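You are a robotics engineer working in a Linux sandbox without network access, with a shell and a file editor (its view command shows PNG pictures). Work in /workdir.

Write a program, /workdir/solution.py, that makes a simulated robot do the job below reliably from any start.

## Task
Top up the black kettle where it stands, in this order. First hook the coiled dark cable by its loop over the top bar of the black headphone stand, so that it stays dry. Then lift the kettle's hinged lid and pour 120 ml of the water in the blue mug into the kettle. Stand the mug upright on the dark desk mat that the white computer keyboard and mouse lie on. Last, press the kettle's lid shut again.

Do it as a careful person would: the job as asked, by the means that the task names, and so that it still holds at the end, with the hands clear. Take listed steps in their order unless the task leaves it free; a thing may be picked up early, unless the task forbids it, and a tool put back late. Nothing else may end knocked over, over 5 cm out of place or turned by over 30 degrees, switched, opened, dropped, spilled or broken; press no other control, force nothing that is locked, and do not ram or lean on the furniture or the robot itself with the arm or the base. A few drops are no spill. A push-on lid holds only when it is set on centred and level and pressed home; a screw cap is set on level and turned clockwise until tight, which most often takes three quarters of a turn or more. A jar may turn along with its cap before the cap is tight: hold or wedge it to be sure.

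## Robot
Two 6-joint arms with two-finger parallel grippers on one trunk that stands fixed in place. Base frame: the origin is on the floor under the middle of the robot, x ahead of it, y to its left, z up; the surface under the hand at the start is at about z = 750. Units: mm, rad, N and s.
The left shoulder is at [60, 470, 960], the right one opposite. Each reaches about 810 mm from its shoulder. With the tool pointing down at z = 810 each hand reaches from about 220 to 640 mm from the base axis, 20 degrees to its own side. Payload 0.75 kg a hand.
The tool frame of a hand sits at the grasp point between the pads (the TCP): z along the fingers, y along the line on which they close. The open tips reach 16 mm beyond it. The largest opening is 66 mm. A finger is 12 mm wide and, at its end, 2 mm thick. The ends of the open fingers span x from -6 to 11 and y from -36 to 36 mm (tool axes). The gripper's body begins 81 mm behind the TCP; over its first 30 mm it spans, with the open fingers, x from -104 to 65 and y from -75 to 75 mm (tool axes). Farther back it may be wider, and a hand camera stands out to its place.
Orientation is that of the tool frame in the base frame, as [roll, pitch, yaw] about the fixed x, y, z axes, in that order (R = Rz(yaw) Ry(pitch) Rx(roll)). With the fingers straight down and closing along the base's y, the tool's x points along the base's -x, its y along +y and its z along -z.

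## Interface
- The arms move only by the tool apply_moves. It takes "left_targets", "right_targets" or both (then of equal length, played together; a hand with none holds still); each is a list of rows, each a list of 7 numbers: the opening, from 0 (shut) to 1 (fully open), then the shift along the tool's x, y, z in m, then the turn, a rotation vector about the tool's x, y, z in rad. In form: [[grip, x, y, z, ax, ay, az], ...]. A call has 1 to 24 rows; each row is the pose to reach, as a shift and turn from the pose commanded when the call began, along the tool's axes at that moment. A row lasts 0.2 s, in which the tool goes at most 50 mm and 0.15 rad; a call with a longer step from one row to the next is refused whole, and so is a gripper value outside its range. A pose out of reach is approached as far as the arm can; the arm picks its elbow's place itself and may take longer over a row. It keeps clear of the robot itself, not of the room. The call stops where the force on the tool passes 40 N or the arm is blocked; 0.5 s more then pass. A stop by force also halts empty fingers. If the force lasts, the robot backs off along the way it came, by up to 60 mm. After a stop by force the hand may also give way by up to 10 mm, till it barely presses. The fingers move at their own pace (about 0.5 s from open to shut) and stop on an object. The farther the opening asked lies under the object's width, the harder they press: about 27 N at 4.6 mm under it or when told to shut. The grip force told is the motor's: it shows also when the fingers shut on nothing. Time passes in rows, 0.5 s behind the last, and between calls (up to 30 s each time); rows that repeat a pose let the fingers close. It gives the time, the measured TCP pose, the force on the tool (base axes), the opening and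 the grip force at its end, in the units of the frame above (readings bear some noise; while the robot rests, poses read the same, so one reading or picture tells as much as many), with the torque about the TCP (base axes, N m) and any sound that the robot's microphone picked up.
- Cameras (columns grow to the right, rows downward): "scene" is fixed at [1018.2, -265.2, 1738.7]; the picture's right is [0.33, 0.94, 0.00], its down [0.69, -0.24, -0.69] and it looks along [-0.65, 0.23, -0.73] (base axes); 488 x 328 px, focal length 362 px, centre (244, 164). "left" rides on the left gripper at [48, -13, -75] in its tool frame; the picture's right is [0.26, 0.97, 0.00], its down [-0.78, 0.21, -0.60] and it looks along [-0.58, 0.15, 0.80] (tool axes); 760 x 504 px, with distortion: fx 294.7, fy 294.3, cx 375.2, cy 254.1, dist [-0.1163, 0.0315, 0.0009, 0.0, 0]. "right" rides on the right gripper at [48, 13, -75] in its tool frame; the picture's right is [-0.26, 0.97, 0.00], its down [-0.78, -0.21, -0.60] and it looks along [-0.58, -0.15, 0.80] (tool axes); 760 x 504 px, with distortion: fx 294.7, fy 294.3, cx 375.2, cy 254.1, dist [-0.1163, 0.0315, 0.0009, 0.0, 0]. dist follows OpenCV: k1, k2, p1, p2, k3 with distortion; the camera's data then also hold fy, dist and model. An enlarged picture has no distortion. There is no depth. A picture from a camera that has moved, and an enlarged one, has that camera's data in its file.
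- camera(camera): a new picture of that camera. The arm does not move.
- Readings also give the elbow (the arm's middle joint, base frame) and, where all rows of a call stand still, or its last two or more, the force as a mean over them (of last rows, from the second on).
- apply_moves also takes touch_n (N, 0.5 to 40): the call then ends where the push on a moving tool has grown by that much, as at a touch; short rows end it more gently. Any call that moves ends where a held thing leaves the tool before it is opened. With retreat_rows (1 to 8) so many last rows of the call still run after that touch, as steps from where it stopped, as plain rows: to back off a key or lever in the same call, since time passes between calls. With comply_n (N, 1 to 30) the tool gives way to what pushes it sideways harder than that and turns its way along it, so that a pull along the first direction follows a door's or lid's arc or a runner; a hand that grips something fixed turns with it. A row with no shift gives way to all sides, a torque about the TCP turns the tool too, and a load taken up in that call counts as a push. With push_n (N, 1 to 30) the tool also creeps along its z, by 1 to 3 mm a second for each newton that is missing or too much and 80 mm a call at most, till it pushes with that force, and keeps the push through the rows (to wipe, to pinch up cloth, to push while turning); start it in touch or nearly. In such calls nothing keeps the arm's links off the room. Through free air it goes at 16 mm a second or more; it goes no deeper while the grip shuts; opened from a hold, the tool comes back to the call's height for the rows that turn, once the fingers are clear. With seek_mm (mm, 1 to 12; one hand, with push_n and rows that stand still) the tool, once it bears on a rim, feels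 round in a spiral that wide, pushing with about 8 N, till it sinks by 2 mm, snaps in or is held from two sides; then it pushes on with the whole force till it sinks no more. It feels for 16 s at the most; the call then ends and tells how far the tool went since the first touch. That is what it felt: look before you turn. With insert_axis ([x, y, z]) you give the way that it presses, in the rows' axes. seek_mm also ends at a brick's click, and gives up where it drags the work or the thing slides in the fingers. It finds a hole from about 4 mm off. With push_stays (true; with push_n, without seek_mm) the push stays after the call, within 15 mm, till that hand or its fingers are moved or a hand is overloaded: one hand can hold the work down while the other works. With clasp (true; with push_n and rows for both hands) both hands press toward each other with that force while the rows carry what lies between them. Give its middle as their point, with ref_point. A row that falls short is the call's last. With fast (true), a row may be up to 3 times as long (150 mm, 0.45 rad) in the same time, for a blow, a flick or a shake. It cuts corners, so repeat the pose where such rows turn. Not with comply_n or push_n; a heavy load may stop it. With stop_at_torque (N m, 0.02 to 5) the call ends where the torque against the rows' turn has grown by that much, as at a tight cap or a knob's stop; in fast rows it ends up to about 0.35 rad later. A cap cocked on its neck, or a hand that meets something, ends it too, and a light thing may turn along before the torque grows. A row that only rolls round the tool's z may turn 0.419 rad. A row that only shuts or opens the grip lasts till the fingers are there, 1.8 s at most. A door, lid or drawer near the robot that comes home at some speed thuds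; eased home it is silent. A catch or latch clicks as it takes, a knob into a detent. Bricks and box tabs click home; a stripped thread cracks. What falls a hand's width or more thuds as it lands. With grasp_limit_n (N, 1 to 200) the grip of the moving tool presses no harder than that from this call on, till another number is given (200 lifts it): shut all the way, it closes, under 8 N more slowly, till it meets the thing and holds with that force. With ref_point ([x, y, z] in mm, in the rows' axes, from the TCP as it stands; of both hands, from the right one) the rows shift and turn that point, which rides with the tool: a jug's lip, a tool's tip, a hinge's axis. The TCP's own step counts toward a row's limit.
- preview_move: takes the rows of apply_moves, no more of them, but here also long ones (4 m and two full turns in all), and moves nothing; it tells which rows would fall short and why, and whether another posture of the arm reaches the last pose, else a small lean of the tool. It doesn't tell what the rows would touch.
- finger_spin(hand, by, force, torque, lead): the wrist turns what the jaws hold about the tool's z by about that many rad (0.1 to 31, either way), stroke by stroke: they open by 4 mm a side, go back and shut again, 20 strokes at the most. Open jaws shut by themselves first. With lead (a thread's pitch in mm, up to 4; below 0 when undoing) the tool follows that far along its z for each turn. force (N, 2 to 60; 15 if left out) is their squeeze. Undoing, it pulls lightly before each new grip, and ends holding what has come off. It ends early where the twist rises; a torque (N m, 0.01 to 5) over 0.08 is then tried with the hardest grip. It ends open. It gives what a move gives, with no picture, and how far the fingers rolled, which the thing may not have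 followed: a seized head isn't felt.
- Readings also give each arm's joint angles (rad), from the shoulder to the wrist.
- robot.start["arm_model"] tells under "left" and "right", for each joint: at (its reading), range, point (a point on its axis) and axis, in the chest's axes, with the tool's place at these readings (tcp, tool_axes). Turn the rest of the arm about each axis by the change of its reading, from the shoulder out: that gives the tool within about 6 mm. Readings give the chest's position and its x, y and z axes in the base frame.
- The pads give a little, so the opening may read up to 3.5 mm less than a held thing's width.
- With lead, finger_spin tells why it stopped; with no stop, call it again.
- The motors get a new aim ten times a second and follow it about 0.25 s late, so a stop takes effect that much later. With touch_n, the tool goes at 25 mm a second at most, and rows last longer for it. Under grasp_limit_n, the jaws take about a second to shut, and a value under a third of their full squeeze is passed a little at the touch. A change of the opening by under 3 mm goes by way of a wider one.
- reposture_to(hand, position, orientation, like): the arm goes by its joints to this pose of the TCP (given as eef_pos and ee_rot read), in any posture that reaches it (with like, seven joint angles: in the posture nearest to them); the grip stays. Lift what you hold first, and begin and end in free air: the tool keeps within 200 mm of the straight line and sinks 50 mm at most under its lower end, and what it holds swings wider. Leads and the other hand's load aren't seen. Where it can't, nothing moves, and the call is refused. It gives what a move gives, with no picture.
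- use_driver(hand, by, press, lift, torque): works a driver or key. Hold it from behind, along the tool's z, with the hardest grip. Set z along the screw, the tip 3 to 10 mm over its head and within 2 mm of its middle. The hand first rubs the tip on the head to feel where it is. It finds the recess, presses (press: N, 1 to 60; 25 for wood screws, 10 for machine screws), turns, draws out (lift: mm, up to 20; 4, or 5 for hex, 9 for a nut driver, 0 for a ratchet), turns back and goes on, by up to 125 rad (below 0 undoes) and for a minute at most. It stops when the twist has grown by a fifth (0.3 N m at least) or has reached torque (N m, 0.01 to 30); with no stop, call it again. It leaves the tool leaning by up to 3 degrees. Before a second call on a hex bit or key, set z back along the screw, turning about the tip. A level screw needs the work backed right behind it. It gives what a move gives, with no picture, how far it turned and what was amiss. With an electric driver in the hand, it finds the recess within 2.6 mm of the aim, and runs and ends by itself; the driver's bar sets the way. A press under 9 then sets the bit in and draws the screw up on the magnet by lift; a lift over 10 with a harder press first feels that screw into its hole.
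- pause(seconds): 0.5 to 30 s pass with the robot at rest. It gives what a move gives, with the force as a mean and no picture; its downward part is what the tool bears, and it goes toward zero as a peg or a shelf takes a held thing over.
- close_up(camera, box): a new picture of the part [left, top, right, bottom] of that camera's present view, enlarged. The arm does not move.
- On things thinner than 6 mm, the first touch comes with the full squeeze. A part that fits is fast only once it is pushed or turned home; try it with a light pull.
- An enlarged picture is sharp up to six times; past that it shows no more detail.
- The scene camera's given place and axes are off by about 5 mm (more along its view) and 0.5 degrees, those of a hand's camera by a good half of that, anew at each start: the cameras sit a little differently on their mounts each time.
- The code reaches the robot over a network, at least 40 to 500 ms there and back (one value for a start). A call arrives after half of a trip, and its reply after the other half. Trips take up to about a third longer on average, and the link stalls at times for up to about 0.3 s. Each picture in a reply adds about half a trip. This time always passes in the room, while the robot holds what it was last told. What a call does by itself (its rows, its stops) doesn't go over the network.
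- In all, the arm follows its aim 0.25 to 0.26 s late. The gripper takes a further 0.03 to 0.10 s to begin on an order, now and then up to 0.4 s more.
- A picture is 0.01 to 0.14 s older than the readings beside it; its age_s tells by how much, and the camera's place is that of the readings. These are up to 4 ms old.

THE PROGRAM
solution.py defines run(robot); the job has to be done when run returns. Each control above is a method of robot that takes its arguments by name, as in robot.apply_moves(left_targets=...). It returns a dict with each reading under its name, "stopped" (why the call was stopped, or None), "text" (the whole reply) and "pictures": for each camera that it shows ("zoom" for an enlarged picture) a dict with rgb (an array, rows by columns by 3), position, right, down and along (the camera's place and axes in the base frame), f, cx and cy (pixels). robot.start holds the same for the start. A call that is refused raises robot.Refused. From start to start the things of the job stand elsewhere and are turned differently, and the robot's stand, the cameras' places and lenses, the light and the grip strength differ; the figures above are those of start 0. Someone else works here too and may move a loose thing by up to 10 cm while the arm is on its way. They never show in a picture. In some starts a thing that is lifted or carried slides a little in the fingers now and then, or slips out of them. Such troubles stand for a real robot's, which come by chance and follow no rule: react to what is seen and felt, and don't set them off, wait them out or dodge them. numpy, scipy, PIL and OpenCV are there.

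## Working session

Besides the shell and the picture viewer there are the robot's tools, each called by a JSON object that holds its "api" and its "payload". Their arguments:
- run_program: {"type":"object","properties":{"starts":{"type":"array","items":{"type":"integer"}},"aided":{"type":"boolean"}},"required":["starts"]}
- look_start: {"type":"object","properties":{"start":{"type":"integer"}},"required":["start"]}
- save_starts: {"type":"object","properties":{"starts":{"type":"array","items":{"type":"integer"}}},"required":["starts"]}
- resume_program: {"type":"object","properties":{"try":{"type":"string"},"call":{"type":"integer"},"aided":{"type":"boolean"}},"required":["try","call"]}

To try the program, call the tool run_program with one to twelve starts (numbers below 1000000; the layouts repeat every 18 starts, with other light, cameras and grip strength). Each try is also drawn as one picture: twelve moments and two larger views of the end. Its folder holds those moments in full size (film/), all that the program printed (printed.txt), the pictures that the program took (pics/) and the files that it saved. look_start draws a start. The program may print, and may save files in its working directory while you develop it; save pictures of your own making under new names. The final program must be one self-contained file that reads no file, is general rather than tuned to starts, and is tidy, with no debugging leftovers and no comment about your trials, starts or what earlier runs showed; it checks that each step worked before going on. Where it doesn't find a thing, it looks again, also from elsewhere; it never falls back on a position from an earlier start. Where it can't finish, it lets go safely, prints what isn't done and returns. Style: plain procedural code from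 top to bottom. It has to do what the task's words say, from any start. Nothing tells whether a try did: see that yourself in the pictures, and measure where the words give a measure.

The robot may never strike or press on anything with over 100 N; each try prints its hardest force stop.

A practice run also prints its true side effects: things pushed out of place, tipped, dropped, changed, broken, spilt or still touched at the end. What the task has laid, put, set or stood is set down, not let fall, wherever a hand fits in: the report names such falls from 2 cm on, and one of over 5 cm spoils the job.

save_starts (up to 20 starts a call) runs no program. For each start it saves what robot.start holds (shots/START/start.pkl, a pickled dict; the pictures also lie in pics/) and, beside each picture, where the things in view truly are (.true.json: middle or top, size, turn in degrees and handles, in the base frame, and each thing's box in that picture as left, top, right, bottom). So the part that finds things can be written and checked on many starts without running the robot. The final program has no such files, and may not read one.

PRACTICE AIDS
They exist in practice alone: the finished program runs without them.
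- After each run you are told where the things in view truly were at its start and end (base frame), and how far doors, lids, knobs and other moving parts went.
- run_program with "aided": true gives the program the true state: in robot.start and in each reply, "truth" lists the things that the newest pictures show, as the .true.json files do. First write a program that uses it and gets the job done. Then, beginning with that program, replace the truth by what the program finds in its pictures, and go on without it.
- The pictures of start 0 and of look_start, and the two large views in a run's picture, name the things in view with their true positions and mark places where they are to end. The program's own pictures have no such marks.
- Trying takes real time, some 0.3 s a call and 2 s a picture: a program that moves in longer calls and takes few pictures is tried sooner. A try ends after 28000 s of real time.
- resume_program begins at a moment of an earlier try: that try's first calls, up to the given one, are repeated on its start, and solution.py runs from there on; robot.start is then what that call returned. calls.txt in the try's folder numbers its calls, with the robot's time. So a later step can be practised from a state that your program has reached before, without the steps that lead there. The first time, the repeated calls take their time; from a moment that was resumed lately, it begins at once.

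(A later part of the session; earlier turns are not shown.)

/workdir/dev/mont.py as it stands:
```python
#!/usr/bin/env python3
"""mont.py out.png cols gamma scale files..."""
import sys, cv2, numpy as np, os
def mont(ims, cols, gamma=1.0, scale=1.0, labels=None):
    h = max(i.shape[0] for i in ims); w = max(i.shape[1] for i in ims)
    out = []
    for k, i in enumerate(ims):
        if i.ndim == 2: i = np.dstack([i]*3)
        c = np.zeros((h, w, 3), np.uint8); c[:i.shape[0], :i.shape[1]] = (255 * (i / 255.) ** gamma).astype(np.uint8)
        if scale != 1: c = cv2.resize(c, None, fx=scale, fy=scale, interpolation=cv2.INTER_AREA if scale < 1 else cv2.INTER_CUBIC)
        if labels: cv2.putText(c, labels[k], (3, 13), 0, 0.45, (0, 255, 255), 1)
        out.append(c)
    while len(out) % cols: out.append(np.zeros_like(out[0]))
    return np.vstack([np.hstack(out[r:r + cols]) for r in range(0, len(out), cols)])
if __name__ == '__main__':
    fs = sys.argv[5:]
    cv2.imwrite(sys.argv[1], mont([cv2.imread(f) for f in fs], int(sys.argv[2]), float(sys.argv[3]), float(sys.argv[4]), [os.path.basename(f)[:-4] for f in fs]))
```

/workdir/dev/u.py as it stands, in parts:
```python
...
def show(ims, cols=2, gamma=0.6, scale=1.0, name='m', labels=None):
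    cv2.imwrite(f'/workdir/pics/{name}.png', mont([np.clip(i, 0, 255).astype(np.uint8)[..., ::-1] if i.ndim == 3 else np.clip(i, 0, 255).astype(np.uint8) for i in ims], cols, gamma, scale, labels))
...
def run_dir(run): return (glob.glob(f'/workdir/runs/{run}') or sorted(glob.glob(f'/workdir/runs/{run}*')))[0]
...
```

```bash
cd /workdir/dev; cat p8_mug.py p9_run.py
```

```text
# ---------------------------------------------------------------- the mug

TOP_UP, RIM_OPENING, TIPPING = 120.0, 44.0, 5.5 * DEG
FLOW = 0.21   # ml a second that run over the lip, for each (ml that stand above it) ** 1.5


def rim_holds(lean=28 * DEG):
    """Poses of the mug in the tool's axes when its wall is pinched from a slant, with either finger inside."""
    around, side = grid(np.arange(40, 321, 20), (-90, 90))
    return (shift(4.8, 34.3 * np.sign(side), -11.5) @ turn(Y, np.pi - lean) @ turn(Z, -side - around)
            @ shift(0, 0, -MUG_HEIGHT))


def pouring(w, arm, choices, tilts):
    """The mug's poses as it tips; a choice is the bearing, the lip's angle from the handle and the lip's least height.
    To spare the arm's reach, the lip stays nearer to the shoulder until the water runs."""
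    toward, lip, least = np.moveaxis(np.asarray(choices)[..., None], -2, 0)
    above = np.maximum(np.interp(tilts, np.array([30, 45, 60, 80]) * DEG, (88, 62, 44, 30)), least)
    mouth = placed(w.things["kettle"], np.array([[-17, 0, RIM]]))[0]
    nearer = np.interp(tilts - tilts[0], np.array([0, 8, 16]) * DEG, (40, 16, 2))
    lips = mouth + np.outer(nearer, unit((arm.shoulder - mouth) * [1, 1, 0]))
    return (shift(lips) @ turn(Z, toward) @ shift(-11 - 0.12 * above, 0, above)
            @ turn(Y, tilts) @ shift(-MUG_BORE - 2, 0, -MUG_HEIGHT) @ turn(Z, -lip))


def hidden_share(w, arm, q, mugs):
    """Share of the held mug that the arm hides from the scene camera."""
    points = placed(mugs, np.array([(x, y, z) for x, y in ((30, 0), (-30, 0), (0, 30), (0, -30)) for z in (5, 75)]))
    return behind_balls(arm_balls(arm, q), points, w.whole["scene"].pose[:3, 3]).mean(-1)


def best_pouring(w, arm, hold, tilts, count, near=None):
    """For a pose of the mug in the hand: the best worth of pouring, and the choice for that, perhaps near another.
    A lip aside from the fingers lets the mug swivel, most of all toward the line of the fingers."""
    toward, aside, least = grid(np.arange(0, 360, 8), np.arange(-48, 49, 12), np.array([30, 55, 80, 105]) / DEG)
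    tool = inverse(hold)
    choices = np.column_stack([toward, wrap(np.arctan2(tool[1, 3], tool[0, 3]) + np.pi + aside), least])
    mugs = pouring(w, arm, choices, tilts)
    q, room = joint_path(arm, mugs @ tool)
    liking = -np.where(aside * hold[1, 3] > 0, 3, 0.6) * aside ** 2 - (least / 170) ** 2
    worth = liking + 1.5 * ease(room, 16 * DEG) + ease(np.abs(choices[:, 1]) - 30 * DEG, 20 * DEG)
    if near is not None:
        worth -= 0.6 * np.abs(wrap(choices - near)[:, :2]).sum(1)
    tried = ranked(worth, count)
    if not len(tried):
        return -np.inf, None
    way, load = q[tried], SimpleNamespace(name="mug", pose=hold)
    total = (worth[tried] + ease(clearance(w, arm, way, 14, load=load).min(-1) - 2, 10)
             + 1.5 * ease(clearance(w, arm, way, 14, touched=["kettle"], load=load).min(-1) - 6, 25)
             - hidden_share(w, arm, way[:, -2], mugs[tried, -2]) ** 2)
    return total.max(), choices[tried[total.argmax()]]


def places_at(w, arm, spots):
    """Poses for standing the mug at those of some spots that are free, and the worth of each."""
    spots = np.column_stack([spots[:, :2], surface_height(w, spots)])
    poses = (shift(spots)[:, None] @ turn(Z, np.arange(0, 360, 20) * DEG)).reshape(-1, 4, 4)
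    worth = (ease(room_left(w, arm, carried(poses, LOADS["mug"]), ["desk", "mug"]) - 8, 25)
             + 0.5 * ease(np.abs((poses[:, :3, 3] - w.mat.edge) @ w.mat.inward) - MUG_RADIUS, 50))
    return poses[np.isfinite(worth)], worth[np.isfinite(worth)]


def on_mat(w, arm):
    along = np.arange(w.mat.ends[0] + 70, w.mat.ends[1] - 70, 30)[:, None] * np.cross(Z, w.mat.inward)
    return places_at(w, arm, np.vstack([w.mat.edge + depth * w.mat.inward + along for depth in (60, 75, 95)]))


def on_desk(w, arm, width):
    """Places between the robot and the mat, up to some way to either side."""
    spots = np.array(list(product((242, 265, 290, 320, 355, 395, 435, 475), range(-width, width + 1, 30), [DESK])))
    return places_at(w, arm, spots[(spots - w.mat.edge) @ w.mat.inward < 0])


def best_setting(w, arm, hold, places):
    """For a pose of the mug in the hand: the best worth of standing it on one of the places, and its pose there."""
    poses = places[0] @ inverse(hold)
    q, room = joint_path(arm, np.stack([shift(0, 0, 70) @ poses, poses], 1))
    worth = places[1] + ease(room, 20 * DEG)
    tried = ranked(worth, 40)
    if not len(tried):
        return -np.inf, None
    free = clearance(w, arm, q[tried], RIM_OPENING, touched=["desk"], skip=["mug"]).min(-1)
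    total = worth[tried] + ease(free - 8, 25)
    return total.max(), places[0][tried[total.argmax()]]


def settings(w, arm, places):
    """The worth of standing the mug on one of the places from each of the rim holds."""
    return np.array([best_setting(w, arm, hold, places)[0] for hold in rim_holds()])


def takings(w, arm, mugs):
    """For poses of the standing mug: the worth of taking it up in each of the rim holds."""
    grasps = mugs[..., None, None, :, :] @ inverse(rim_holds())[:, None]
    q, room = joint_path(arm, shift(0, 0, np.array([0.0, 45, 95])) @ grasps)
    worth, able = ease(room, 14 * DEG), room > 0
    worth[able] += ease(clearance(w, arm, q[able][:, ::2], RIM_OPENING, skip=["mug"]).min(-1) - 4, 20)
    return worth


def relays(w, taker, uses):
    """Places between the arms from which one can take the mug, with their worth; uses: that of each hold afterwards."""
    poses, worth = on_desk(w, taker, 180)
    worth = worth + (np.vstack([takings(w, taker, few) for few in np.array_split(poses, 16)]) + uses).max(-1)
    return poses[np.isfinite(worth)], worth[np.isfinite(worth)]


def toward_mat(w, arm):
    """Places for an arm to leave the mug: on the mat, or else where the other arm can take it there."""
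    other = other_arm(w, arm)
    direct, relayed = on_mat(w, arm), relays(w, other, settings(w, other, on_mat(w, other)) - 0.8)
    return np.vstack([direct[0], relayed[0]]), np.r_[direct[1], relayed[1]]


def water_in(level, tilt):
    """Millilitres in the tilted mug when the water stands at this level in its middle."""
    across = np.arange(0.25 - MUG_BORE, MUG_BORE, 0.5)
    depth = np.maximum(np.asarray(level)[..., None] - MUG_FLOOR + across * np.tan(tilt)[..., None], 0)
    return depth @ np.sqrt(MUG_BORE ** 2 - across ** 2) / 1000


def water_kept(tilt):
    return water_in(MUG_HEIGHT - MUG_BORE * np.tan(tilt), tilt)


def tilt_to_keep(water):
    """The tilt at which so many ml stand level with the lip."""
    tilts = np.arange(85, 20, -0.5) * DEG
    return np.interp(water, water_kept(tilts), tilts)


def left_after(water, tilts):
    """Millilitres that stay in the mug when it goes through tilts, one a row."""
    for before, after in zip(tilts, tilts[1:]):
        for share in np.arange(0.05, 1, 0.1):
            water = water - 0.02 * FLOW * np.maximum(water - water_kept(before + share * (after - before)), 0) ** 1.5
    return water


def sweep_to_keep(water, keep, first):
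    """Tilts, one a row, that tip the mug from a first tilt and bring it back with so many ml left."""
    ramp = np.linspace(0, 1, 2 + int((tilt_to_keep(keep) - first) / TIPPING))
    rise = np.r_[ramp, np.ones(int(np.clip((water - keep) / 15, 0, 3))), ramp[-2::-1]]
    peaks = np.arange(85 * DEG, first, -0.5 * DEG)
    return first + rise * (np.interp(keep, left_after(water, first + np.outer(rise, peaks - first)), peaks) - first)


def gauge(w):
    """Looks into the standing mug from a slant, finds its place and gives the millilitres in it."""
    arm = nearest_arm(w, "mug")
    rest(w, other_arm(w, arm))
    for bearings in (range(0, 360, 30), range(15, 360, 30), (60, 90, 120), (240, 270, 300), (150, 180, 210)):
        view = watch(w, arm, w.things["mug"][:3, 3] + MUG_HEIGHT * Z, 80, (52, 58), bearings)
        if view and not confirm(w, "mug", view):
            look_for(w, arm, "mug")
        elif view:
            view = zoom_on(w, arm.hand, w.things["mug"][:3, 3] + 55 * Z, 70)
            mug, rim, _ = fit_mug(view, w.things["mug"], (8, 4, 2, 1), (0.03, 0.03))
            level = water_level(view, mug)
            if level and rim > 0.3 and tilt_of(mug) < 6 * DEG:
                rest(w, arm)
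                return water_in(level, 0.0)
    raise RuntimeError("the water in the mug can't be seen")


def side_views(w, arm, mug):
    """Enlarged views of the held mug, taken as needed: the scene camera's and, if it is tilted, the free hand's."""
    centre, free = (mug @ shift(MUG.middle))[:3, 3], other_arm(w, arm)
    yield zoom_on(w, "scene", centre, 85)
    if tilt_of(mug) > 20 * DEG:
        view = watch(w, free, centre, 260, (5, 20, 35)) and zoom_on(w, free.hand, centre, 85)
        rest(w, free)
        yield view


def seat_mug(w, arm):
    """Fits the way that the mug sits in the fingers, with its tilt as seen from the side; tells whether it could.
    It may swivel between the pads and rock on them; the hand's own view shows only the swivel."""
    view, middle = take(w, arm.hand), shift(0, 0, MUG_HEIGHT - 10)
    guess = w.things["mug"] = view.tool @ arm.load.pose
    if arm.width < EMPTY:
        return False
    tilts, pads = (0.15, 0.004), view.tool[:3, 1]
    for side in filter(None, side_views(w, arm, guess)):
        fits = [fit_mug(side, guess, (20, 12, 6, 3, 1.5, 1)[first:], (0.15, 0.15), pads) for first in range(4)]
        mug, _, share = max(fits, key=lambda fit: fit[2])
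        if share > 0.3 and abs(mug[:3, 2] @ pads) < 0.17:
            guess, tilts = shift((guess @ middle - mug @ middle)[:3, 3]) @ mug, (0.003, 0.003)
            break
    for reaches in ((10, 6, 3, 1.5), (20, 15, 10, 6, 3, 1.5)):
        mug, rim, _ = fit_mug(view, guess, reaches, tilts, pads)
        if rim > 0.25:
            w.things["mug"], arm.load.pose = mug, inverse(view.tool) @ mug
            return True
    return False


def release_mug(w, arm, standing):
    """Opens the fingers and lifts them off the mug, which stands at about this pose."""
    grip(w, arm, RIM_OPENING)
    arm.load, w.things["mug"] = None, standing
    glide(w, arm, shift(0, 0, 70) @ tool_now(arm), 8)


def check_hold(w, arm):
    """Like seat_mug; if the fingers are empty, it also looks for where the mug has landed."""
    seated = seat_mug(w, arm)
    if arm.width < EMPTY:
        release_mug(w, arm, shift(*w.things["mug"][:2, 3], DESK))
        look_for(w, arm, "mug")
    return seated and arm.load is not None


def held_well(arm):
    """Whether the rim still lies behind the grasp point."""
    return (arm.load.pose @ shift(0, 0, MUG_HEIGHT))[2, 3] < 1


def lift_mug(w, arm):
    """Lifts the pinched mug a little, rights it and lifts it clear; tells whether it sits in the fingers then."""
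    glide(w, arm, shift(0, 0, 18) @ tool_now(arm), 4)
    if not seat_mug(w, arm):
        return False
    upright = righted(w.things["mug"]) @ inverse(arm.load.pose)
    return not glide(w, arm, shift(0, 0, 40) @ upright, 8) and seat_mug(w, arm)


def take_mug(w, arm, uses):
    """Pinches the mug's rim and lifts it; uses: the worth of each of the rim holds for what follows."""
    for _ in range(5):
        worth = takings(w, arm, w.things["mug"]) + uses
        if not np.isfinite(worth.max()):
            return False
        arm.opening = RIM_OPENING
        if close_in(w, arm, "mug", shift(0, 0, np.array([95.0, 42, 0])) @ inverse(rim_holds()[worth.argmax()])):
            standing, hold = w.things["mug"], inverse(tool_now(arm)) @ w.things["mug"]
            if 3.5 < grip(w, arm, 0) < 13:
                arm.load = SimpleNamespace(name="mug", pose=hold)
                if lift_mug(w, arm):
                    return True
                if arm.width > EMPTY:
                    glide(w, arm, standing @ inverse(arm.load.pose), 4, learn=False)
            release_mug(w, arm, standing)
        look_for(w, arm, "mug")
    raise RuntimeError("the mug can't be taken up")


def set_mug(w, arm, places):
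    """Stands the held mug on one of the places, rather a near one, or else anywhere, and takes the hand off it."""
    for attempt in range(5):
        planned = arm.load.pose
        far, turned = gap(places[0], righted(w.things["mug"]))
        worth, place = best_setting(w, arm, planned, (places[0], places[1] - far / 900 - turned / 10))
        goal = joints_for(arm, shift(0, 0, 60) @ place @ inverse(planned))[0] if np.isfinite(worth) else None
        arrived = goal is not None and travel(w, arm, goal, 18)
        if not np.isfinite(worth) or attempt > 1:
            places = on_desk(w, arm, 420)
        for height, pace in ((16, 8), (-6, 2.5)):
            check_hold(w, arm)
            if not arm.load:
                return
            if not arrived or gap(planned, arm.load.pose)[1] > 25 * DEG:
                break
            stopped = glide(w, arm, shift(0, 0, height) @ place @ inverse(arm.load.pose), pace, learn=height > 0)
            if height < 0 and stopped != "out of reach":
                return release_mug(w, arm, place)
            arrived = not stopped
    raise RuntimeError("there is no way to set the mug down")


def kettle_stays(w, arm):
    """Whether the kettle is still open and where it was, as the scene camera or else the free hand sees it."""
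    def same():
        return gap(kettle, w.things["kettle"])[0] < 15 and w.lid > lid - 12 * DEG
    kettle, lid = w.things["kettle"], w.lid
    view = from_afar(w, "kettle", 40)
    if not (view and fit_kettle(w, view) and same()):
        w.things["kettle"], w.lid = kettle, lid
        see_lid(w, other_arm(w, arm))
        rest(w, other_arm(w, arm))
    if not same():
        return False
    w.things["kettle"], w.lid = kettle, lid
    return True


def over_kettle(w, arm, tilts, choice):
    """Brings the mug to the kettle's mouth at the first tilt, in legs, as it may shift in the fingers.
    Gives the choice of `pouring`, or None if the mug had better be taken anew."""
    least = None
    for _ in range(7):
        planned = arm.load.pose
        worth, choice = best_pouring(w, arm, planned, tilts, 400, choice)
        least = least or min(worth - 1, -2)
        if worth <= least or not held_well(arm) or w.lid <= LID_WIDE:
            return None
        path = route(w, arm, joints_for(arm, pouring(w, arm, choice, tilts)[0] @ inverse(planned))[0])
        if path is None:
            return None
        tilt = tilt_of(w.things["mug"])
        steep = mug_tilt(arm, path) > max(tilt + 20 * DEG, 27 * DEG)
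        stopped = follow(w, arm, path[:steep.argmax()] if steep.any() else path, 18 if tilt < 20 * DEG else 10)
        if not check_hold(w, arm):
            return None
        as_planned = tilt_of(inverse(planned) @ arm.load.pose) < 4 * DEG and gap(planned, arm.load.pose)[1] < 13 * DEG
        if kettle_stays(w, arm) and as_planned and not stopped and not steep.any():
            return choice
    return None


def pour(w, arm, tilts, water, wanted):
    """Pours some of the water in brisk sweeps, as a stream that dies away would cling to the mug's side.
    The second sweep makes up for how the mug has shifted during the first.
    Gives the share of the sweeps that were begun."""
    goal, choice, tools = water - wanted, None, []
    keeps = [goal + wanted / 2, goal] if wanted > 75 else [goal]
    for number, keep in enumerate(keeps):
        choice = over_kettle(w, arm, tilts, choice)
        if choice is None:
            return number / len(keeps)
        water = left_after(water, [tilt_of(tool @ arm.load.pose) for tool in tools])
        tools = pouring(w, arm, choice, sweep_to_keep(water, keep, tilts[0])) @ inverse(arm.load.pose)
        path, room = joint_path(arm, tools)
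        if room < -3 * DEG or glide(w, arm, tools[0], 5):
            return number / len(keeps)
        note(w, w.robot.pause(seconds=1.5))
        if play(w, arm, path[1:]):
            glide(w, arm, tools[0], 30)
            return (number + 1) / len(keeps)
    return 1.0


def take_to_pour(w, tilts):
    """Takes the mug with the arm that pours best, if need be from a better place.
    Gives the arm and the places where it may leave the mug."""
    near, ways = nearest_arm(w, "mug"), []
    for arm in w.arms.values():
        ends = toward_mat(w, arm)
        uses = settings(w, arm, ends) + [2 * best_pouring(w, arm, hold, tilts, 150)[0] for hold in rim_holds(24 * DEG)]
        ways.append(((takings(w, arm, w.things["mug"]) + uses).max(), arm, uses, ends, None))
        places = relays(w, arm, uses)
        worth = takings(w, near, w.things["mug"]) + settings(w, near, places)
        ways.append((worth.max() - 0.6, arm, uses, ends, places))
    worth, arm, uses, ends, places = max(ways, key=lambda way: way[0])
    if not np.isfinite(worth):
        raise RuntimeError("neither arm can pour into the kettle")
    if places:
        move_mug(w, near, places)
        rest(w, near)
    see_lid(w, arm)
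    if w.lid < LID_WIDE:
        open_lid(w)
    take_mug(w, arm, uses)
    return arm, ends


def move_mug(w, arm, places):
    if take_mug(w, arm, settings(w, arm, places)):
        set_mug(w, arm, places)


def top_up(w):
    """What leaves the mug counts as poured only as far as the sweeps account for it.
    Where they fall short, the next ones aim further: at first by little, as water can't be taken back."""
    water, poured, further, trust = gauge(w), 0.0, 0.0, 0.25
    for _ in range(6):
        wanted, made = TOP_UP - poured + further, 0.0
        if water < wanted + 15:
            raise RuntimeError("there is too little water in the mug")
        tilts = np.linspace(min(tilt_to_keep(water) - 7 * DEG, 42 * DEG), tilt_to_keep(water - wanted) + 6 * DEG, 5)
        arm, ends = take_to_pour(w, tilts)
        if arm.load:
            made = pour(w, arm, tilts, water, wanted)
        if arm.load:
            set_mug(w, arm, ends if made == 1 and held_well(arm) else on_desk(w, arm, 420))
        before, water = water, gauge(w)
        poured += min(before - water, made * (wanted + 20))
        if poured > TOP_UP - 8:
            print(f"poured {poured:.0f} ml")
            return
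        if made == 1:
            further, trust = min(trust * (wanted - before + water), 22), 0.8
    raise RuntimeError(f"only {poured:.0f} ml are poured")


def mug_to_mat(w):
    for _ in range(5):
        if (w.things["mug"][:3, 3] - w.mat.edge) @ w.mat.inward > MUG_RADIUS:
            return
        worths = {hand: (takings(w, arm, w.things["mug"]) + settings(w, arm, toward_mat(w, arm))).max()
                  for hand, arm in w.arms.items()}
        arm = w.arms[max(worths, key=worths.get)]
        move_mug(w, arm, toward_mat(w, arm))
        gauge(w)
    raise RuntimeError("the mug doesn't get onto the mat")


# ---------------------------------------------------------------- the job

def let_go(w, arm):
    """Sets down whatever the hand holds and takes it away."""
    if has(arm, "mug") and arm.width > EMPTY:
        set_mug(w, arm, on_desk(w, arm, 420))
    elif has(arm, "cable") and arm.width > EMPTY:
        lying = w.things["cable"] @ inverse(arm.load.pose)
        over = joints_for(arm, shift(0, 0, 70) @ lying)[0]
        if not travel(w, arm, over, 30) or glide(w, arm, shift(0, 0, 2) @ lying, 8):
            raise RuntimeError("there is no way to lay the cable down")
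    arm.load = None
    if arm.opening == 0 and arm.width > EMPTY:
        grip(w, arm, COIL_OPENING)
        glide(w, arm, tool_now(arm) @ shift(0, 0, -50))
    rest(w, arm)


def run(robot):
    steps = [(survey, None), (find_things, None), (hang_cable, "hang the cable"), (open_lid, "open the lid"),
             (top_up, "pour the water"), (mug_to_mat, "stand the mug on the mat"), (shut_lid, "shut the lid")]
    w = make_world(robot)
    for number, (step, _) in enumerate(steps):
        try:
            step(w)
        except Exception as error:
            print(f"{error}; not done: " + ", ".join(words for _, words in steps[number:] if words))
            break
    else:
        print("done")
    for arm in w.arms.values():
        try:
            let_go(w, arm)
        except Exception as error:
            print(f"the {arm.hand} hand stays where it is: {error}")
```

```bash
cd /workdir/dev; cat p1_arm.py; cat rec.py e6.py
```

```text
"""Hook the cable on the stand, open the kettle, pour 120 ml, stand the mug on the mat, shut the lid.

The arms are first calibrated against the scene camera on the pattern of the desk. The things are
found by fitting their outlines to the pictures, and every move is planned clear of them.
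Units: mm, rad, ml. Poses are 4 x 4 matrices; most functions take whole arrays of them.
"""
from itertools import product
from types import SimpleNamespace

import cv2
import numpy as np
from scipy import ndimage
from scipy.spatial.transform import Rotation

HANDS = ("left", "right")
X, Y, Z = np.eye(3)
DEG = np.pi / 180
DESK = 750.0


# ---------------------------------------------------------------- geometry

def unit(v):
    return v / np.maximum(np.linalg.norm(v, axis=-1, keepdims=True), 1e-9)


def heading(angle):
    """The level direction at an angle from x."""
    return np.stack([np.cos(angle), np.sin(angle), np.zeros_like(angle)], -1)


def wrap(angle):
    return (angle + np.pi) % (2 * np.pi) - np.pi


def turn(axis, angle):
    """Pose that turns about an axis through the origin."""
    k = np.cross(np.eye(3), np.asarray(axis)[..., None, :])
    angle = np.asarray(angle, float)[..., None, None]
    rotation = np.eye(3) + np.sin(angle) * k + (1 - np.cos(angle)) * (k @ k)
    out = np.zeros(rotation.shape[:-2] + (4, 4))
    out[..., :3, :3], out[..., 3, 3] = rotation, 1
    return out


def shift(x, y=None, z=None):
    """Pose that shifts by a vector, or by three parts."""
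    v = np.asarray(x, float) if y is None else np.stack(np.broadcast_arrays(x, y, z), -1)
    out = np.tile(np.eye(4), v.shape[:-1] + (1, 1))
    out[..., :3, 3] = v
    return out


def twist(x):
    """Pose from a rotation vector and a shift."""
    return shift(x[3:]) @ turn(unit(x[:3]), np.linalg.norm(x[:3]))


def inverse(pose):
    out = np.array(pose)
    out[..., :3, :3] = np.swapaxes(pose[..., :3, :3], -1, -2)
    out[..., :3, 3:] = -out[..., :3, :3] @ pose[..., :3, 3:]
    return out


def placed(pose, points):
    return points @ np.swapaxes(pose[..., :3, :3], -1, -2) + pose[..., None, :3, 3]


def gap(a, b):
    """Distance and angle between poses."""
    cosine = ((a[..., :3, :3] * b[..., :3, :3]).sum((-1, -2)) - 1) / 2
    return np.linalg.norm(a[..., :3, 3] - b[..., :3, 3], axis=-1), np.arccos(np.clip(cosine, -1, 1))


def between(a, b):
    """Close poses along the straight way from a to b."""
    far, turned = gap(a, b)
    s = np.linspace(0, 1, int(max(far / 5, 30 * turned)) + 2)
    spin = Rotation.from_matrix(a[:3, :3].T @ b[:3, :3]).as_rotvec()
    return shift(np.outer(s, b[:3, 3] - a[:3, 3])) @ a @ turn(unit(spin), s * np.linalg.norm(spin))


def least_squares(errors, start, spread, outlier, rounds=5):
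    """Robust Gauss-Newton fit that keeps the unknowns within about `spread` of zero."""
    x, spread = np.array(start, float), np.asarray(spread, float)
    for _ in range(rounds):
        e = errors(x)
        slope = np.column_stack([errors(x + 1e-3 * step) - e for step in np.diag(spread)]) * 1e3
        weighted = slope.T / (1 + (e / outlier) ** 2)
        x -= spread * np.linalg.solve(weighted @ slope + np.eye(len(x)), weighted @ e + x / spread)
    return x


# ---------------------------------------------------------------- arms

JOINTS = [0, 1, 3, 4, 5, 6]
PLAY = np.array([0.22, 0.95, 0.45, 0.18, 0.2, 0.32]) * DEG   # half the lag that friction leaves in a joint
DROOP = np.array([0, 0.2, 0.09, 0.7, 0.5, 0]) * DEG          # sag for each N m of the arm's own weight
FULL_OPEN, EMPTY = 66.0, 2.5                                 # the fingers' widest opening, and less than any hold


def make_arm(start, hand):
    """An arm's measures from the robot's model of it, and its state."""
    model = start["arm_model"][hand]
    points, ranges = np.array(model["point"]), np.array(model["range"])[JOINTS]
    upper = points[3] - points[1]
    outward = np.cross(model["axis"][1], Z)
    return SimpleNamespace(
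        hand=hand, side=np.sign(model["axis"][0][2]), low=ranges[:, 0], high=ranges[:, 1],
        shoulder=np.round(start["chest position"]) + points[1], upper=np.linalg.norm(upper),
        crank=np.arctan2(upper @ outward, upper[2]) - model["at"][1],
        fore=np.linalg.norm(points[5] - points[3]), reach=np.linalg.norm(model["tcp"] - points[5]),
        offsets=np.zeros(6), mount=np.eye(4), order=None, lean=np.zeros(6), bias=np.zeros(6),
        opening=FULL_OPEN, load=None)


def links(arm, q):
    """Frames at the shoulder, the elbow and the wrist, and the tool's pose."""
    q = np.moveaxis(q, -1, 0)
    shoulder = shift(arm.shoulder) @ turn(Z, arm.side * q[0]) @ turn(Y, q[1] + arm.crank)
    elbow = shoulder @ shift(0, 0, arm.upper) @ turn(Y, q[2] - arm.crank)
    wrist = elbow @ shift(0, 0, arm.fore) @ turn(Z, arm.side * q[3]) @ turn(Y, q[4])
    return shoulder, elbow, wrist, wrist @ shift(0, 0, arm.reach) @ turn(Z, arm.side * q[5])


def tool_at(arm, q):
    return links(arm, q)[3]


def joints_for(arm, pose):
    """Joint angles for tool poses, and how far each keeps from any limit (below 0: out of reach)."""
    wrist = pose[..., :3, 3] - arm.reach * pose[..., :3, 2] - arm.shoulder
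    swing = np.arctan2(wrist[..., 1], wrist[..., 0])
    out = np.hypot(wrist[..., 0], wrist[..., 1])
    cosine = ((wrist ** 2).sum(-1) - arm.upper ** 2 - arm.fore ** 2) / (2 * arm.upper * arm.fore)
    bend = np.arccos(np.clip(cosine, -1, 1))
    rise = np.arctan2(out, wrist[..., 2]) - np.arctan2(arm.fore * np.sin(bend), arm.upper + arm.fore * np.cos(bend))
    r = inverse(turn(Z, swing) @ turn(Y, rise + bend)) @ pose
    q = np.stack([arm.side * swing, rise - arm.crank, bend + arm.crank,
                  arm.side * np.arctan2(r[..., 1, 2], r[..., 0, 2]), np.arccos(np.clip(r[..., 2, 2], -1, 1)),
                  arm.side * np.arctan2(r[..., 2, 1], -r[..., 2, 0])], -1)
    return q, joint_room(arm, q)


def joint_room(arm, q):
    """Least angle left to a joint's end, to a stretched elbow or to a straight wrist."""
    ends = np.minimum(q - arm.low, arm.high - q).min(-1) - 4 * DEG
    return np.minimum.reduce([ends, (q[..., 2] - arm.crank - 40 * DEG) / 1.2, q[..., 4] - 14 * DEG,
                              100 * DEG - np.abs(q[..., 0])])


def droop(arm, q):
    """How far the arm's own weight pulls each joint off its order."""
    shoulder, elbow, wrist, _ = links(arm, q)
    s, e, w = (frame[..., :3, 3] / 1000 for frame in (shoulder, elbow, wrist))
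    hand = w + 0.07 * wrist[..., :3, 2]
    at_wrist = np.cross(hand - w, -8.8 * Z)
    at_elbow = np.cross(hand - e, -8.8 * Z) + np.cross((w - e) / 2, -6.9 * Z)
    at_shoulder = at_elbow + np.cross(e - s, -19.6 * Z)
    pairs = [(at_shoulder, Z), (at_shoulder, shoulder[..., :3, 1]), (at_elbow, shoulder[..., :3, 1]),
             (at_wrist, arm.side * elbow[..., :3, 2]), (at_wrist, wrist[..., :3, 1]), (at_wrist, wrist[..., :3, 2])]
    return DROOP * np.stack([(torque * axis).sum(-1) for torque, axis in pairs], -1)


def note(w, reply):
    """Keeps the newest readings."""
    for arm in w.arms.values():
        if arm.hand + "_eef_pos" not in reply:
            continue
        arm.read = shift(reply[arm.hand + "_eef_pos"])
        arm.read[:3, :3] = Rotation.from_euler("xyz", reply[arm.hand + "_ee_rot"]).as_matrix()
        arm.motors = np.array(reply[arm.hand + "_joint angles"])[JOINTS]
        arm.width = reply[arm.hand + "_width"]
    return reply


def joints_now(arm):
    return arm.motors + arm.offsets


def true_tool(arm, motors, read):
    """A pose as the motors read it, put right by the joints' offsets."""
    return tool_at(arm, motors + arm.offsets) @ inverse(tool_at(arm, motors)) @ read


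def tool_now(arm):
    return true_tool(arm, arm.motors, arm.read)


def anchor(w, arm):
    """Orders the arm to where it is, so that the pose that rows count from is known."""
    arm.order = arm.motors - droop(arm, arm.motors) - arm.bias
    arm.lean = np.zeros(6)
    pose = tool_at(arm, arm.order)
    note(w, w.robot.reposture_to(hand=arm.hand, position=pose[:3, 3].tolist(),
                                 orientation=Rotation.from_matrix(pose[:3, :3]).as_euler("xyz").tolist(),
                                 like=np.insert(arm.order, 2, 0).tolist()))


def send(w, arm, orders, **options):
    """Plays motor angles as rows; tells why they were stopped, if they were."""
    way = [arm.order]
    for q in orders:
        poses = tool_at(arm, np.linspace(way[-1], q, 9))
        far, turned = gap(poses[:-1], poses[1:])
        way.extend(np.linspace(way[-1], q, int(8 * max(far.max() / 46, turned.max() / 0.14)) + 2)[1:])
    for first in range(1, len(way), 24):
        steps = inverse(tool_at(arm, arm.order)) @ tool_at(arm, np.array(way[first:first + 24]))
        rows = np.column_stack([np.full(len(steps), arm.opening / FULL_OPEN), steps[:, :3, 3] / 1000,
                                Rotation.from_matrix(steps[:, :3, :3]).as_rotvec()])
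        reply = note(w, w.robot.apply_moves(**{arm.hand + "_targets": rows.tolist()}, **options))
        arm.order = way[first + len(steps) - 1]
        if reply["stopped"]:
            anchor(w, arm)
            return reply["stopped"]
    return None


def play(w, arm, path, **options):
    """Goes to one joint goal a row, leading each joint by its friction and sag."""
    goals, orders = np.vstack([joints_now(arm), path]) - arm.offsets, []
    for before, goal in zip(goals, goals[1:]):
        arm.lean = np.clip(arm.lean + (goal - before) / (0.15 * DEG), -1, 1)
        orders.append(goal - droop(arm, goal) - arm.bias + PLAY * arm.lean)
    return send(w, arm, orders, **options)


def follow(w, arm, path, pace=30.0, learn=True, **options):
    """Follows a dense joint path at up to `pace` mm a row; in free air it learns from where it comes to rest."""
    path = np.vstack([joints_now(arm), path])
    poses = tool_at(arm, path)
    far, turned = gap(poses[:-1], poses[1:])
    length = np.r_[0, np.cumsum(np.maximum.reduce([far, 250 * turned, 200 * np.abs(np.diff(path, axis=0)).max(1)]))]
    calls = int(length[-1] / (pace * 13)) + 1
    count = max(3, int(1.6 * length[-1] / calls / pace) + 1)
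    progress = (1 - np.cos(np.pi * np.arange(1, count + 1) / count)) / 2
    for call in range(calls):
        marks = (call + progress) * length[-1] / calls
        goals = np.column_stack([np.interp(marks, length, column) for column in path.T])
        stopped = play(w, arm, goals, **options)
        if stopped:
            return stopped
        if learn:
            arm.bias += 0.7 * (joints_now(arm) - goals[-1]) * (np.abs(arm.lean) > 0.9)
    return None


def grip(w, arm, opening, **options):
    """Moves the fingers alone and gives the width that they reach."""
    arm.opening = opening
    send(w, arm, [arm.order] * 3, **options)
    return arm.width




# ======================= development only
import pickle, time, sys, traceback
np.set_printoptions(suppress=True, linewidth=200, precision=2)
class Recorder:
    def __init__(self, robot):
        self.robot, self.start, self.Refused, self.log = robot, robot.start, robot.Refused, []
        self.truth = {}
        self.keep('start', {}, robot.start)
    def keep(self, name, kw, r):
        self.last = {**self.__dict__.get('last', {}), **r}
        for t in r.get('truth', []): self.truth[t['name'] + (' top' if 'top' in t else '')] = t
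        self.log.append((name, kw, {k: v for k, v in r.items() if k not in ('pictures', 'scene', 'left', 'right', 'zoom')},
                         {c: {k: v for k, v in p.items() if k != 'rgb'} for c, p in r.get('pictures', {}).items()}))
    def __getattr__(self, name):
        def call(**kw):
            r = getattr(self.robot, name)(**kw)
            self.keep(name, kw, r)
            if r.get('stopped'): print('  STOP call', len(self.log) - 1, r['stopped'])
            for line in r['text'].split('\n'):
                if 'sound' in line or 'hear' in line: print('  SOUND call', len(self.log) - 1, line)
            return r
        return call
    def save(self):
        pickle.dump(self.log, open('log.pkl', 'wb'))
def dump_world(w, name):
    d = {k: v for k, v in vars(w).items() if k != 'robot'}
    for v in w.views: v.cache = {}
    pickle.dump(d, open(name, 'wb'))
def truth_pose(robot, name):
    key = {'cable': 'coiled cable', 'stand': 'headphone stand top', 'lid': 'kettle lid'}.get(name, name)
    t = robot.truth.get(key)
    return {k: v for k, v in t.items() if k in ('centre', 'top', 'yaw', 'tilt', 'now', 'foot_top_z', 'pivot') or k not in ('name', 'size', 'box', 'handles', 'moves', 'axis', 'shut_open')} if t else None
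def status(w, arm, label, *names):
    r = w.robot.last; h = arm.hand
    print(f'[{len(w.robot.log) - 1}]', label, 't', r.get('time'), 'tcp', tool_now(arm)[:3, 3], 'F', r.get(h + '_force'), 'T', r.get(h + '_wrist_torque'), 'w', arm.width, r.get(h + '_finger_force'), *[truth_pose(w.robot, n) for n in names])
def checkpoint(w, name):
    print('CHECKPOINT', name, 'call', len(w.robot.log) - 1)
    w.truth = w.robot.truth
    dump_world(w, name + '.pkl')
def restore(robot, path):
    w = SimpleNamespace(**pickle.load(open(path, 'rb'))); w.robot = robot
    robot.truth.update({k: v for k, v in w.truth.items() if k not in robot.truth})
    return w
def xyyaw(p): return np.array([p[0, 3], p[1, 3], np.arctan2(p[1, 0], p[0, 0]) / DEG])
def traced(name, show=None):
    f = globals()[name]
    def g(*a, **k):
        t0 = time.process_time(); r = f(*a, **k)
        print('  ' * 2, f'[{len(ROBOT.log) - 1}] {name}', *[x for x in a if isinstance(x, (str, float, int))], *[x.hand for x in a if hasattr(x, 'hand')], '->', show(r, *a, **k) if show else r, f'({time.process_time() - t0:.1f}s)')
        return r
    globals()[name] = g
def tr(name):
    t = truth_pose(ROBOT, name)
    return t and {k: t[k] for k in ('centre', 'top', 'yaw', 'tilt', 'now') if k in t}
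def sup(w, name, view): return round(support([view], parts_of(w, name, w.things[name]), blockers_for(w, name), 1.5), 2)
def trace_all():
    traced('confirm', lambda r, w, name, view: (r, sup(w, name, view), xyyaw(w.things[name]), round(w.things[name][2, 3], 1), tr(name)))
    traced('search', lambda r, w, name, *a: (r[0] is not None and xyyaw(r[0]), round(r[1], 2), tr(name)))
    traced('refit', lambda r, w, name, view: (view.camera, r is not None, r is not None and np.round([support([view], parts_of(w, name, r), blockers_for(w, name), 1.5), *gap(r, w.things[name])], 2)))
    traced('calibrate'); traced('find_mat', lambda r, w: r and (r.edge, r.inward, r.ends))
    traced('travel'); traced('watch', lambda r, *a, **k: r is not None)
    traced('glide', lambda r, w, arm, poses, *a, **k: (r, 'off', tool_now(arm)[:3, 3] - np.reshape(poses, (-1, 4, 4))[-1][:3, 3], 'F', ROBOT.last.get(arm.hand + '_force'), 'w', arm.width))
    traced('grip'); traced('hanging_support'); traced('gauge'); traced('water_level')
    traced('fit_mug', lambda r, view, *a: (view.camera, round(view.f), round(tilt_of(r[0]) / DEG, 1), np.array(r[1:])))
    traced('seat_cable', lambda r, arm, view: (r, round(support([view], [(CABLE, view.tool @ arm.load.pose)], (), 1.5), 2), arm.load.pose[:3, 3], arm.load.pose[:3, 2], tr('cable')))
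    traced('seat_mug', lambda r, w, arm: (r, round(tilt_of(w.things['mug']) / DEG, 1), placed(arm.load.pose, np.array([[0, 0, 95.]]))[0].round(), arm.load.pose[:3, 2], 'w', arm.width, 'bend', round((arm.motors[2] - arm.crank) / DEG), 'F', round(np.linalg.norm(ROBOT.last[arm.hand + '_force'])), tr('mug')))
    traced('fit_kettle', lambda r, w, view: (r, sup(w, 'kettle', view), xyyaw(w.things['kettle']), round(w.lid / DEG, 1), tr('lid')))
    traced('settings', lambda r, *a: round(r.max(), 2)); traced('swings', lambda r, *a: (round(r[0], 2), r[1] is not None and r[1] / DEG))
    traced('plan_cable', lambda r, *a: r is not None and r[:3, 2])
    traced('over_kettle', lambda r, *a: r is not None)
    for name in ('take_mug', 'pour', 'set_mug'):
        def after(f, name=name):
            def g(w, *a):
                r = f(w, *a); checkpoint(w, name); return r
            return g
        globals()[name] = after(globals()[name])
    traced('play', lambda r, w, arm, path, **k: (r, ROBOT.log[-1][2]['time'] - ROBOT.log[-2][2]['time'], len(path))) if 0 else None
    traced('sweep_to_keep', lambda r, *a: round(r.max() / DEG, 1))
    f = globals()['take']
    def keep(w, *a):
        v = f(w, *a); [u.cache.clear() for u in SHOTS[:-24]]; v.call = len(ROBOT.log) - 1; SHOTS.append(v); v.things = dict(w.things); v.lid = w.lid
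        v.loads = {h: arm.load and (arm.load.name, arm.load.pose) for h, arm in w.arms.items()}
        return v
    globals()['take'] = keep
SHOTS = []
def run(robot):
    global ROBOT
    robot = ROBOT = Recorder(robot)
    trace_all()
    sys.stdout = open('trace.txt', 'w', buffering=1)
    w = restore(robot, RESUME) if RESUME else make_world(robot)
    try:
        for step in STEPS:
            print('==', step); globals()[step](w)
            if step != 'survey': checkpoint(w, step)
    except Exception:
        traceback.print_exc(file=sys.stdout); checkpoint(w, 'fail')
    finally:
        robot.save(); sys.stdout.close(); sys.stdout = sys.__stdout__
        print(''.join(l for l in open('trace.txt') if l.startswith(('poured', 'Runtime', 'Refused')) or 'Error' in l))
        for v in SHOTS: v.cache = {}
        pickle.dump([v for v in SHOTS if not any(v is u for u in w.views)], open('shots.pkl', 'wb'))
```

```bash
cd /workdir; sed -n 92,128p runs/046_start335/calls.txt | tr '\n' ';'; echo; ls runs/046_start335/pics/*.png | xargs -n1 basename | awk -F_ '$1>=115 && $1<=160' | tr '\n' ' '; echo; ls runs/046_start335/film; echo; sed -n 100,171p runs/046_start334/calls.txt | tr '\n' ';'; echo;  ls runs/046_start334/pics/*.png | xargs -n1 basename | awk -F_ '$1>=115' | tr '\n' ' '; cat dev/u.py | head -60; cat dev/sh.py
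```

```text
92 271.2 s apply_moves;93 271.4 s camera;94 274.3 s apply_moves;95 274.5 s camera;96 276.9 s apply_moves;97 278.5 s apply_moves;98 280.9 s apply_moves;99 281.2 s camera;100 281.6 s close_up;101 284.3 s apply_moves;102 284.5 s camera;103 284.8 s close_up;104 286.9 s apply_moves;105 287.2 s camera;106 288.9 s apply_moves;107 292.4 s apply_moves;108 292.7 s camera;109 293.1 s close_up;110 295.2 s apply_moves;111 295.5 s camera;112 295.9 s close_up;113 297.8 s apply_moves;114 298.1 s camera;115 298.4 s close_up;116 300.5 s apply_moves;117 300.9 s camera;118 301.2 s close_up;119 303.7 s apply_moves;120 303.9 s camera;121 304.3 s close_up;122 306.4 s apply_moves;123 306.6 s camera;124 307.0 s close_up;125 309.9 s apply_moves;126 310.2 s camera;127 310.6 s close_up;128 316.2 s apply_moves;
119_left.png 121_left.png 123_left.png 128_left.png 129_zoom.png 131_left.png 132_zoom.png 134_left.png 137_left.png 138_zoom.png 140_left.png 141_zoom.png 144_left.png 145_zoom.png 147_left.png 148_zoom.png 150_left.png 151_zoom.png 153_left.png 154_zoom.png 156_left.png 157_zoom.png 160_zoom.png 
00_0s.png
01_19s.png
02_38s.png
03_55s.png
04_75s.png
05_90s.png
06_142s.png
07_170s.png
08_208s.png
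09_250s.png
10_296s.png
11_340s.png

100 267.3 s apply_moves;101 267.5 s camera;102 267.7 s close_up;103 275.0 s apply_moves;104 279.7 s apply_moves;105 284.3 s apply_moves;106 289.1 s apply_moves;107 293.8 s apply_moves;108 293.9 s camera;109 294.2 s close_up;110 294.6 s close_up;111 298.4 s apply_moves;112 301.7 s apply_moves;113 301.9 s camera;114 302.1 s close_up;115 302.5 s close_up;116 307.8 s apply_moves;117 308.0 s camera;118 313.3 s apply_moves;119 314.6 s apply_moves;120 316.7 s pause;121 319.9 s apply_moves;122 321.3 s apply_moves;123 321.5 s camera;124 321.7 s close_up;125 322.1 s close_up;126 327.4 s apply_moves;127 327.6 s camera;128 332.9 s apply_moves;129 334.2 s apply_moves;130 336.4 s pause;131 340.2 s apply_moves;132 345.3 s apply_moves;133 350.2 s apply_moves;134 350.4 s camera;135 350.6 s close_up;136 353.5 s apply_moves;137 353.7 s camera;138 354.0 s close_up;139 357.9 s apply_moves;140 359.3 s apply_moves;141 362.8 s apply_moves;142 365.1 s apply_moves;143 365.3 s camera;144 365.6 s close_up;145 371.5 s apply_moves;146 377.0 s apply_moves;147 381.1 s apply_moves;148 385.0 s apply_moves;149 385.2 s camera;150 387.2 s apply_moves;151 387.4 s camera;152 389.4 s apply_moves;153 392.5 s apply_moves;154 397.4 s apply_moves;155 402.2 s apply_moves;156 407.1 s apply_moves;157 412.0 s apply_moves;158 413.5 s apply_moves;159 415.9 s apply_moves;160 420.3 s apply_moves;161 424.6 s apply_moves;162 424.8 s camera;163 426.8 s apply_moves;164 427.0 s camera;165 428.4 s apply_moves;166 430.8 s apply_moves;167 433.2 s apply_moves;168 435.2 s apply_moves;169 435.3 s camera;170 439.4 s apply_moves;171 443.3 s apply_moves;
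116_left.png 118_left.png 123_left.png 124_zoom.png 126_left.png 127_zoom.png 135_left.png 136_zoom.png 137_zoom.png 140_left.png 141_zoom.png 142_zoom.png 144_right.png 151_left.png 152_zoom.png 153_zoom.png 155_right.png 163_left.png 164_zoom.png 167_left.png 168_zoom.png 173_left.png 174_zoom.png 180_left.png 182_left.png 195_left.png 197_left.png 202_left.png import pickle, sys, os, glob, time, json
from sol import *
from mont import mont
np.set_printoptions(suppress=True, linewidth=200, precision=3)
def load(run, name='world.pkl'):
    return SimpleNamespace(**pickle.load(open(sorted(glob.glob(f'/workdir/runs/{run}*'))[0] + '/' + name, 'rb')))
def show(ims, cols=2, gamma=0.6, scale=1.0, name='m', labels=None):
    cv2.imwrite(f'/workdir/pics/{name}.png', mont([np.clip(i, 0, 255).astype(np.uint8)[..., ::-1] if i.ndim == 3 else np.clip(i, 0, 255).astype(np.uint8) for i in ims], cols, gamma, scale, labels))
def dots(view, pts, colour=(0, 255, 0), im=None, r=0):
    im = view.rgb.copy() if im is None else im
    px, seen = project(view, np.reshape(pts, (-1, 3)))
    for u, v in px[seen]:
        if r: cv2.circle(im, (int(round(u)), int(round(v))), r, colour, -1)
        else: im[int(round(v)), int(round(u))] = colour
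    return im
def plane(view, origin, a, b, ra, rb, res=0.4, tick=20, gamma=0.55):
    """picture on the plane origin + s*a + t*b; s to the right, t up"""
    s = np.arange(ra[0], ra[1], res); t = np.arange(rb[1], rb[0], -res)
    P = origin + s[None, :, None] * a + t[:, None, None] * b
    px, seen = project(view, P)
    im = (255 * (sample(view.rgb, px) / 255.) ** gamma * seen[..., None]).astype(np.uint8)
    ov = im.copy()
    for v in range(int(np.ceil(ra[0] / tick)) * tick, int(ra[1]), tick):
        x = int(round((v - ra[0]) / res)); cv2.line(ov, (x, 0), (x, len(t)), (0, 255, 255), 1); cv2.putText(im, str(v), (x + 1, len(t) - 3), 0, 0.35, (255, 255, 0), 1)
    for v in range(int(np.ceil(rb[0] / tick)) * tick, int(rb[1]), tick):
        y = int(round((rb[1] - v) / res)); cv2.line(ov, (0, y), (len(s), y), (0, 255, 255), 1); cv2.putText(im, str(v), (1, y - 2), 0, 0.35, (255, 255, 0), 1)
    return cv2.addWeighted(im, 0.8, ov, 0.2, 0)
def true_poses(tr):
    out = {}
    def at(p, yaw): return shift(p[0], p[1], DESK) @ turn(Z, yaw * DEG)
    if 'kettle' in tr:
        out['kettle'] = at(tr['kettle']['centre'], tr['kettle']['yaw']) @ shift(-31.5, 0, 0)
    if 'mug' in tr:
        out['mug'] = at(tr['mug']['centre'], tr['mug']['yaw'])
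    if 'coiled cable' in tr:
        out['cable'] = at(tr['coiled cable']['centre'], tr['coiled cable']['yaw'])
    if 'headphone stand top' in tr:
        out['stand'] = at(tr['headphone stand top']['top'], tr['headphone stand top']['yaw'] - 90)
    return out
def draw(view, parts, blockers=(), gamma=0.6, colour=(0, 255, 0)):
    im = (255 * (view.rgb / 255.) ** gamma).astype(np.uint8)
    for shape, pose in parts:
        for u, v in visible_outline(view, shape, pose, blockers)[1]: cv2.circle(im, (int(round(u)), int(round(v))), 1, colour, -1)
    return im
def xyyaw(p): return np.array([p[0, 3], p[1, 3], np.arctan2(p[1, 0], p[0, 0]) / DEG])
OFF = {'kettle': 0, 'mug': -19, 'stand': -10.5, 'cable': -22}
def truth_of(tr): return {k: p @ shift(OFF[k], 0, 0) for k, p in true_poses(tr).items()}
def at_shot(run, ckpt, call):
    """world as it was at one of the program's pictures"""
    w = load(run, ckpt + '.pkl')
    S = pickle.load(open(sorted(glob.glob(f'/workdir/runs/{run}*'))[0] + '/shots.pkl', 'rb'))
    L = pickle.load(open(sorted(glob.glob(f'/workdir/runs/{run}*'))[0] + '/log.pkl', 'rb'))
    v = next(v for v in S if v.call == call)
    w.things, w.lid = dict(v.things), v.lid
    for h, arm in w.arms.items():
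        arm.load = v.loads[h] and SimpleNamespace(name=v.loads[h][0], pose=v.loads[h][1])
        if arm.load: arm.opening = 0
    for e in L[:call + 1]: note(w, e[2])
    return w, v
def run_dir(run): return (glob.glob(f'/workdir/runs/{run}') or sorted(glob.glob(f'/workdir/runs/{run}*')))[0]
#!/usr/bin/env python3
"""sh.py run call... : the program's views with the things drawn in"""
from u import *
def shots(run): return pickle.load(open(sorted(glob.glob(f'/workdir/runs/{run}*'))[0] + '/shots.pkl', 'rb'))
def drawn(v, later=None, gamma=0.6):
    src = later or v
    parts = []
    held = [l[0] for l in src.loads.values() if l]
    for n, p in src.things.items():
        if n not in held: parts.append((SHAPES[n], p))
    if 'kettle' in src.things: parts.append((LID, lid_pose(src.things['kettle'], src.lid)))
    if v.camera != 'scene' and src.loads[v.camera]: parts.append((SHAPES[src.loads[v.camera][0]], v.tool @ src.loads[v.camera][1]))
    im = (255 * (v.rgb / 255.) ** gamma).astype(np.uint8)
    for shape, pose in parts:
        for u_, v_ in visible_outline(v, shape, pose)[1]: im[int(round(v_)), int(round(u_))] = (0, 255, 0)
    return im
if __name__ == '__main__':
    S = shots(sys.argv[1]); calls = list(map(int, sys.argv[2:]))
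    ims = [drawn(v, S[min(k + 1, len(S) - 1)] if os.environ.get('LATER') else None) for k, v in enumerate(S) if v.call in calls]
    n = len(ims)
    show(ims, 2 if n <= 4 else 3, 1.0, 1.0 if n <= 4 else 0.72, labels=[str(v.call) for v in S if v.call in calls])
```

```bash
cd /workdir/dev; cat > pv.py <<'E'
#!/usr/bin/env python3
"""pv.py run cols scale num... : the saved pictures of a run"""
from u import *
d = run_dir(sys.argv[1]); fs = [glob.glob(f'{d}/pics/{int(n):03d}_*.png')[0] for n in sys.argv[4:]]
show([cv2.imread(f)[..., ::-1] for f in fs], int(sys.argv[2]), 0.6, float(sys.argv[3]), labels=[os.path.basename(f) for f in fs], name=os.environ.get('N', 'm'))
E
python3 pv.py 046_start335 3 0.72 121 123 128 129 131 132 134 137; N=m2 python3 pv.py 046_start334 3 0.72 135 136 140 141 144 151 152 155 163
```

```text
(no output)
```

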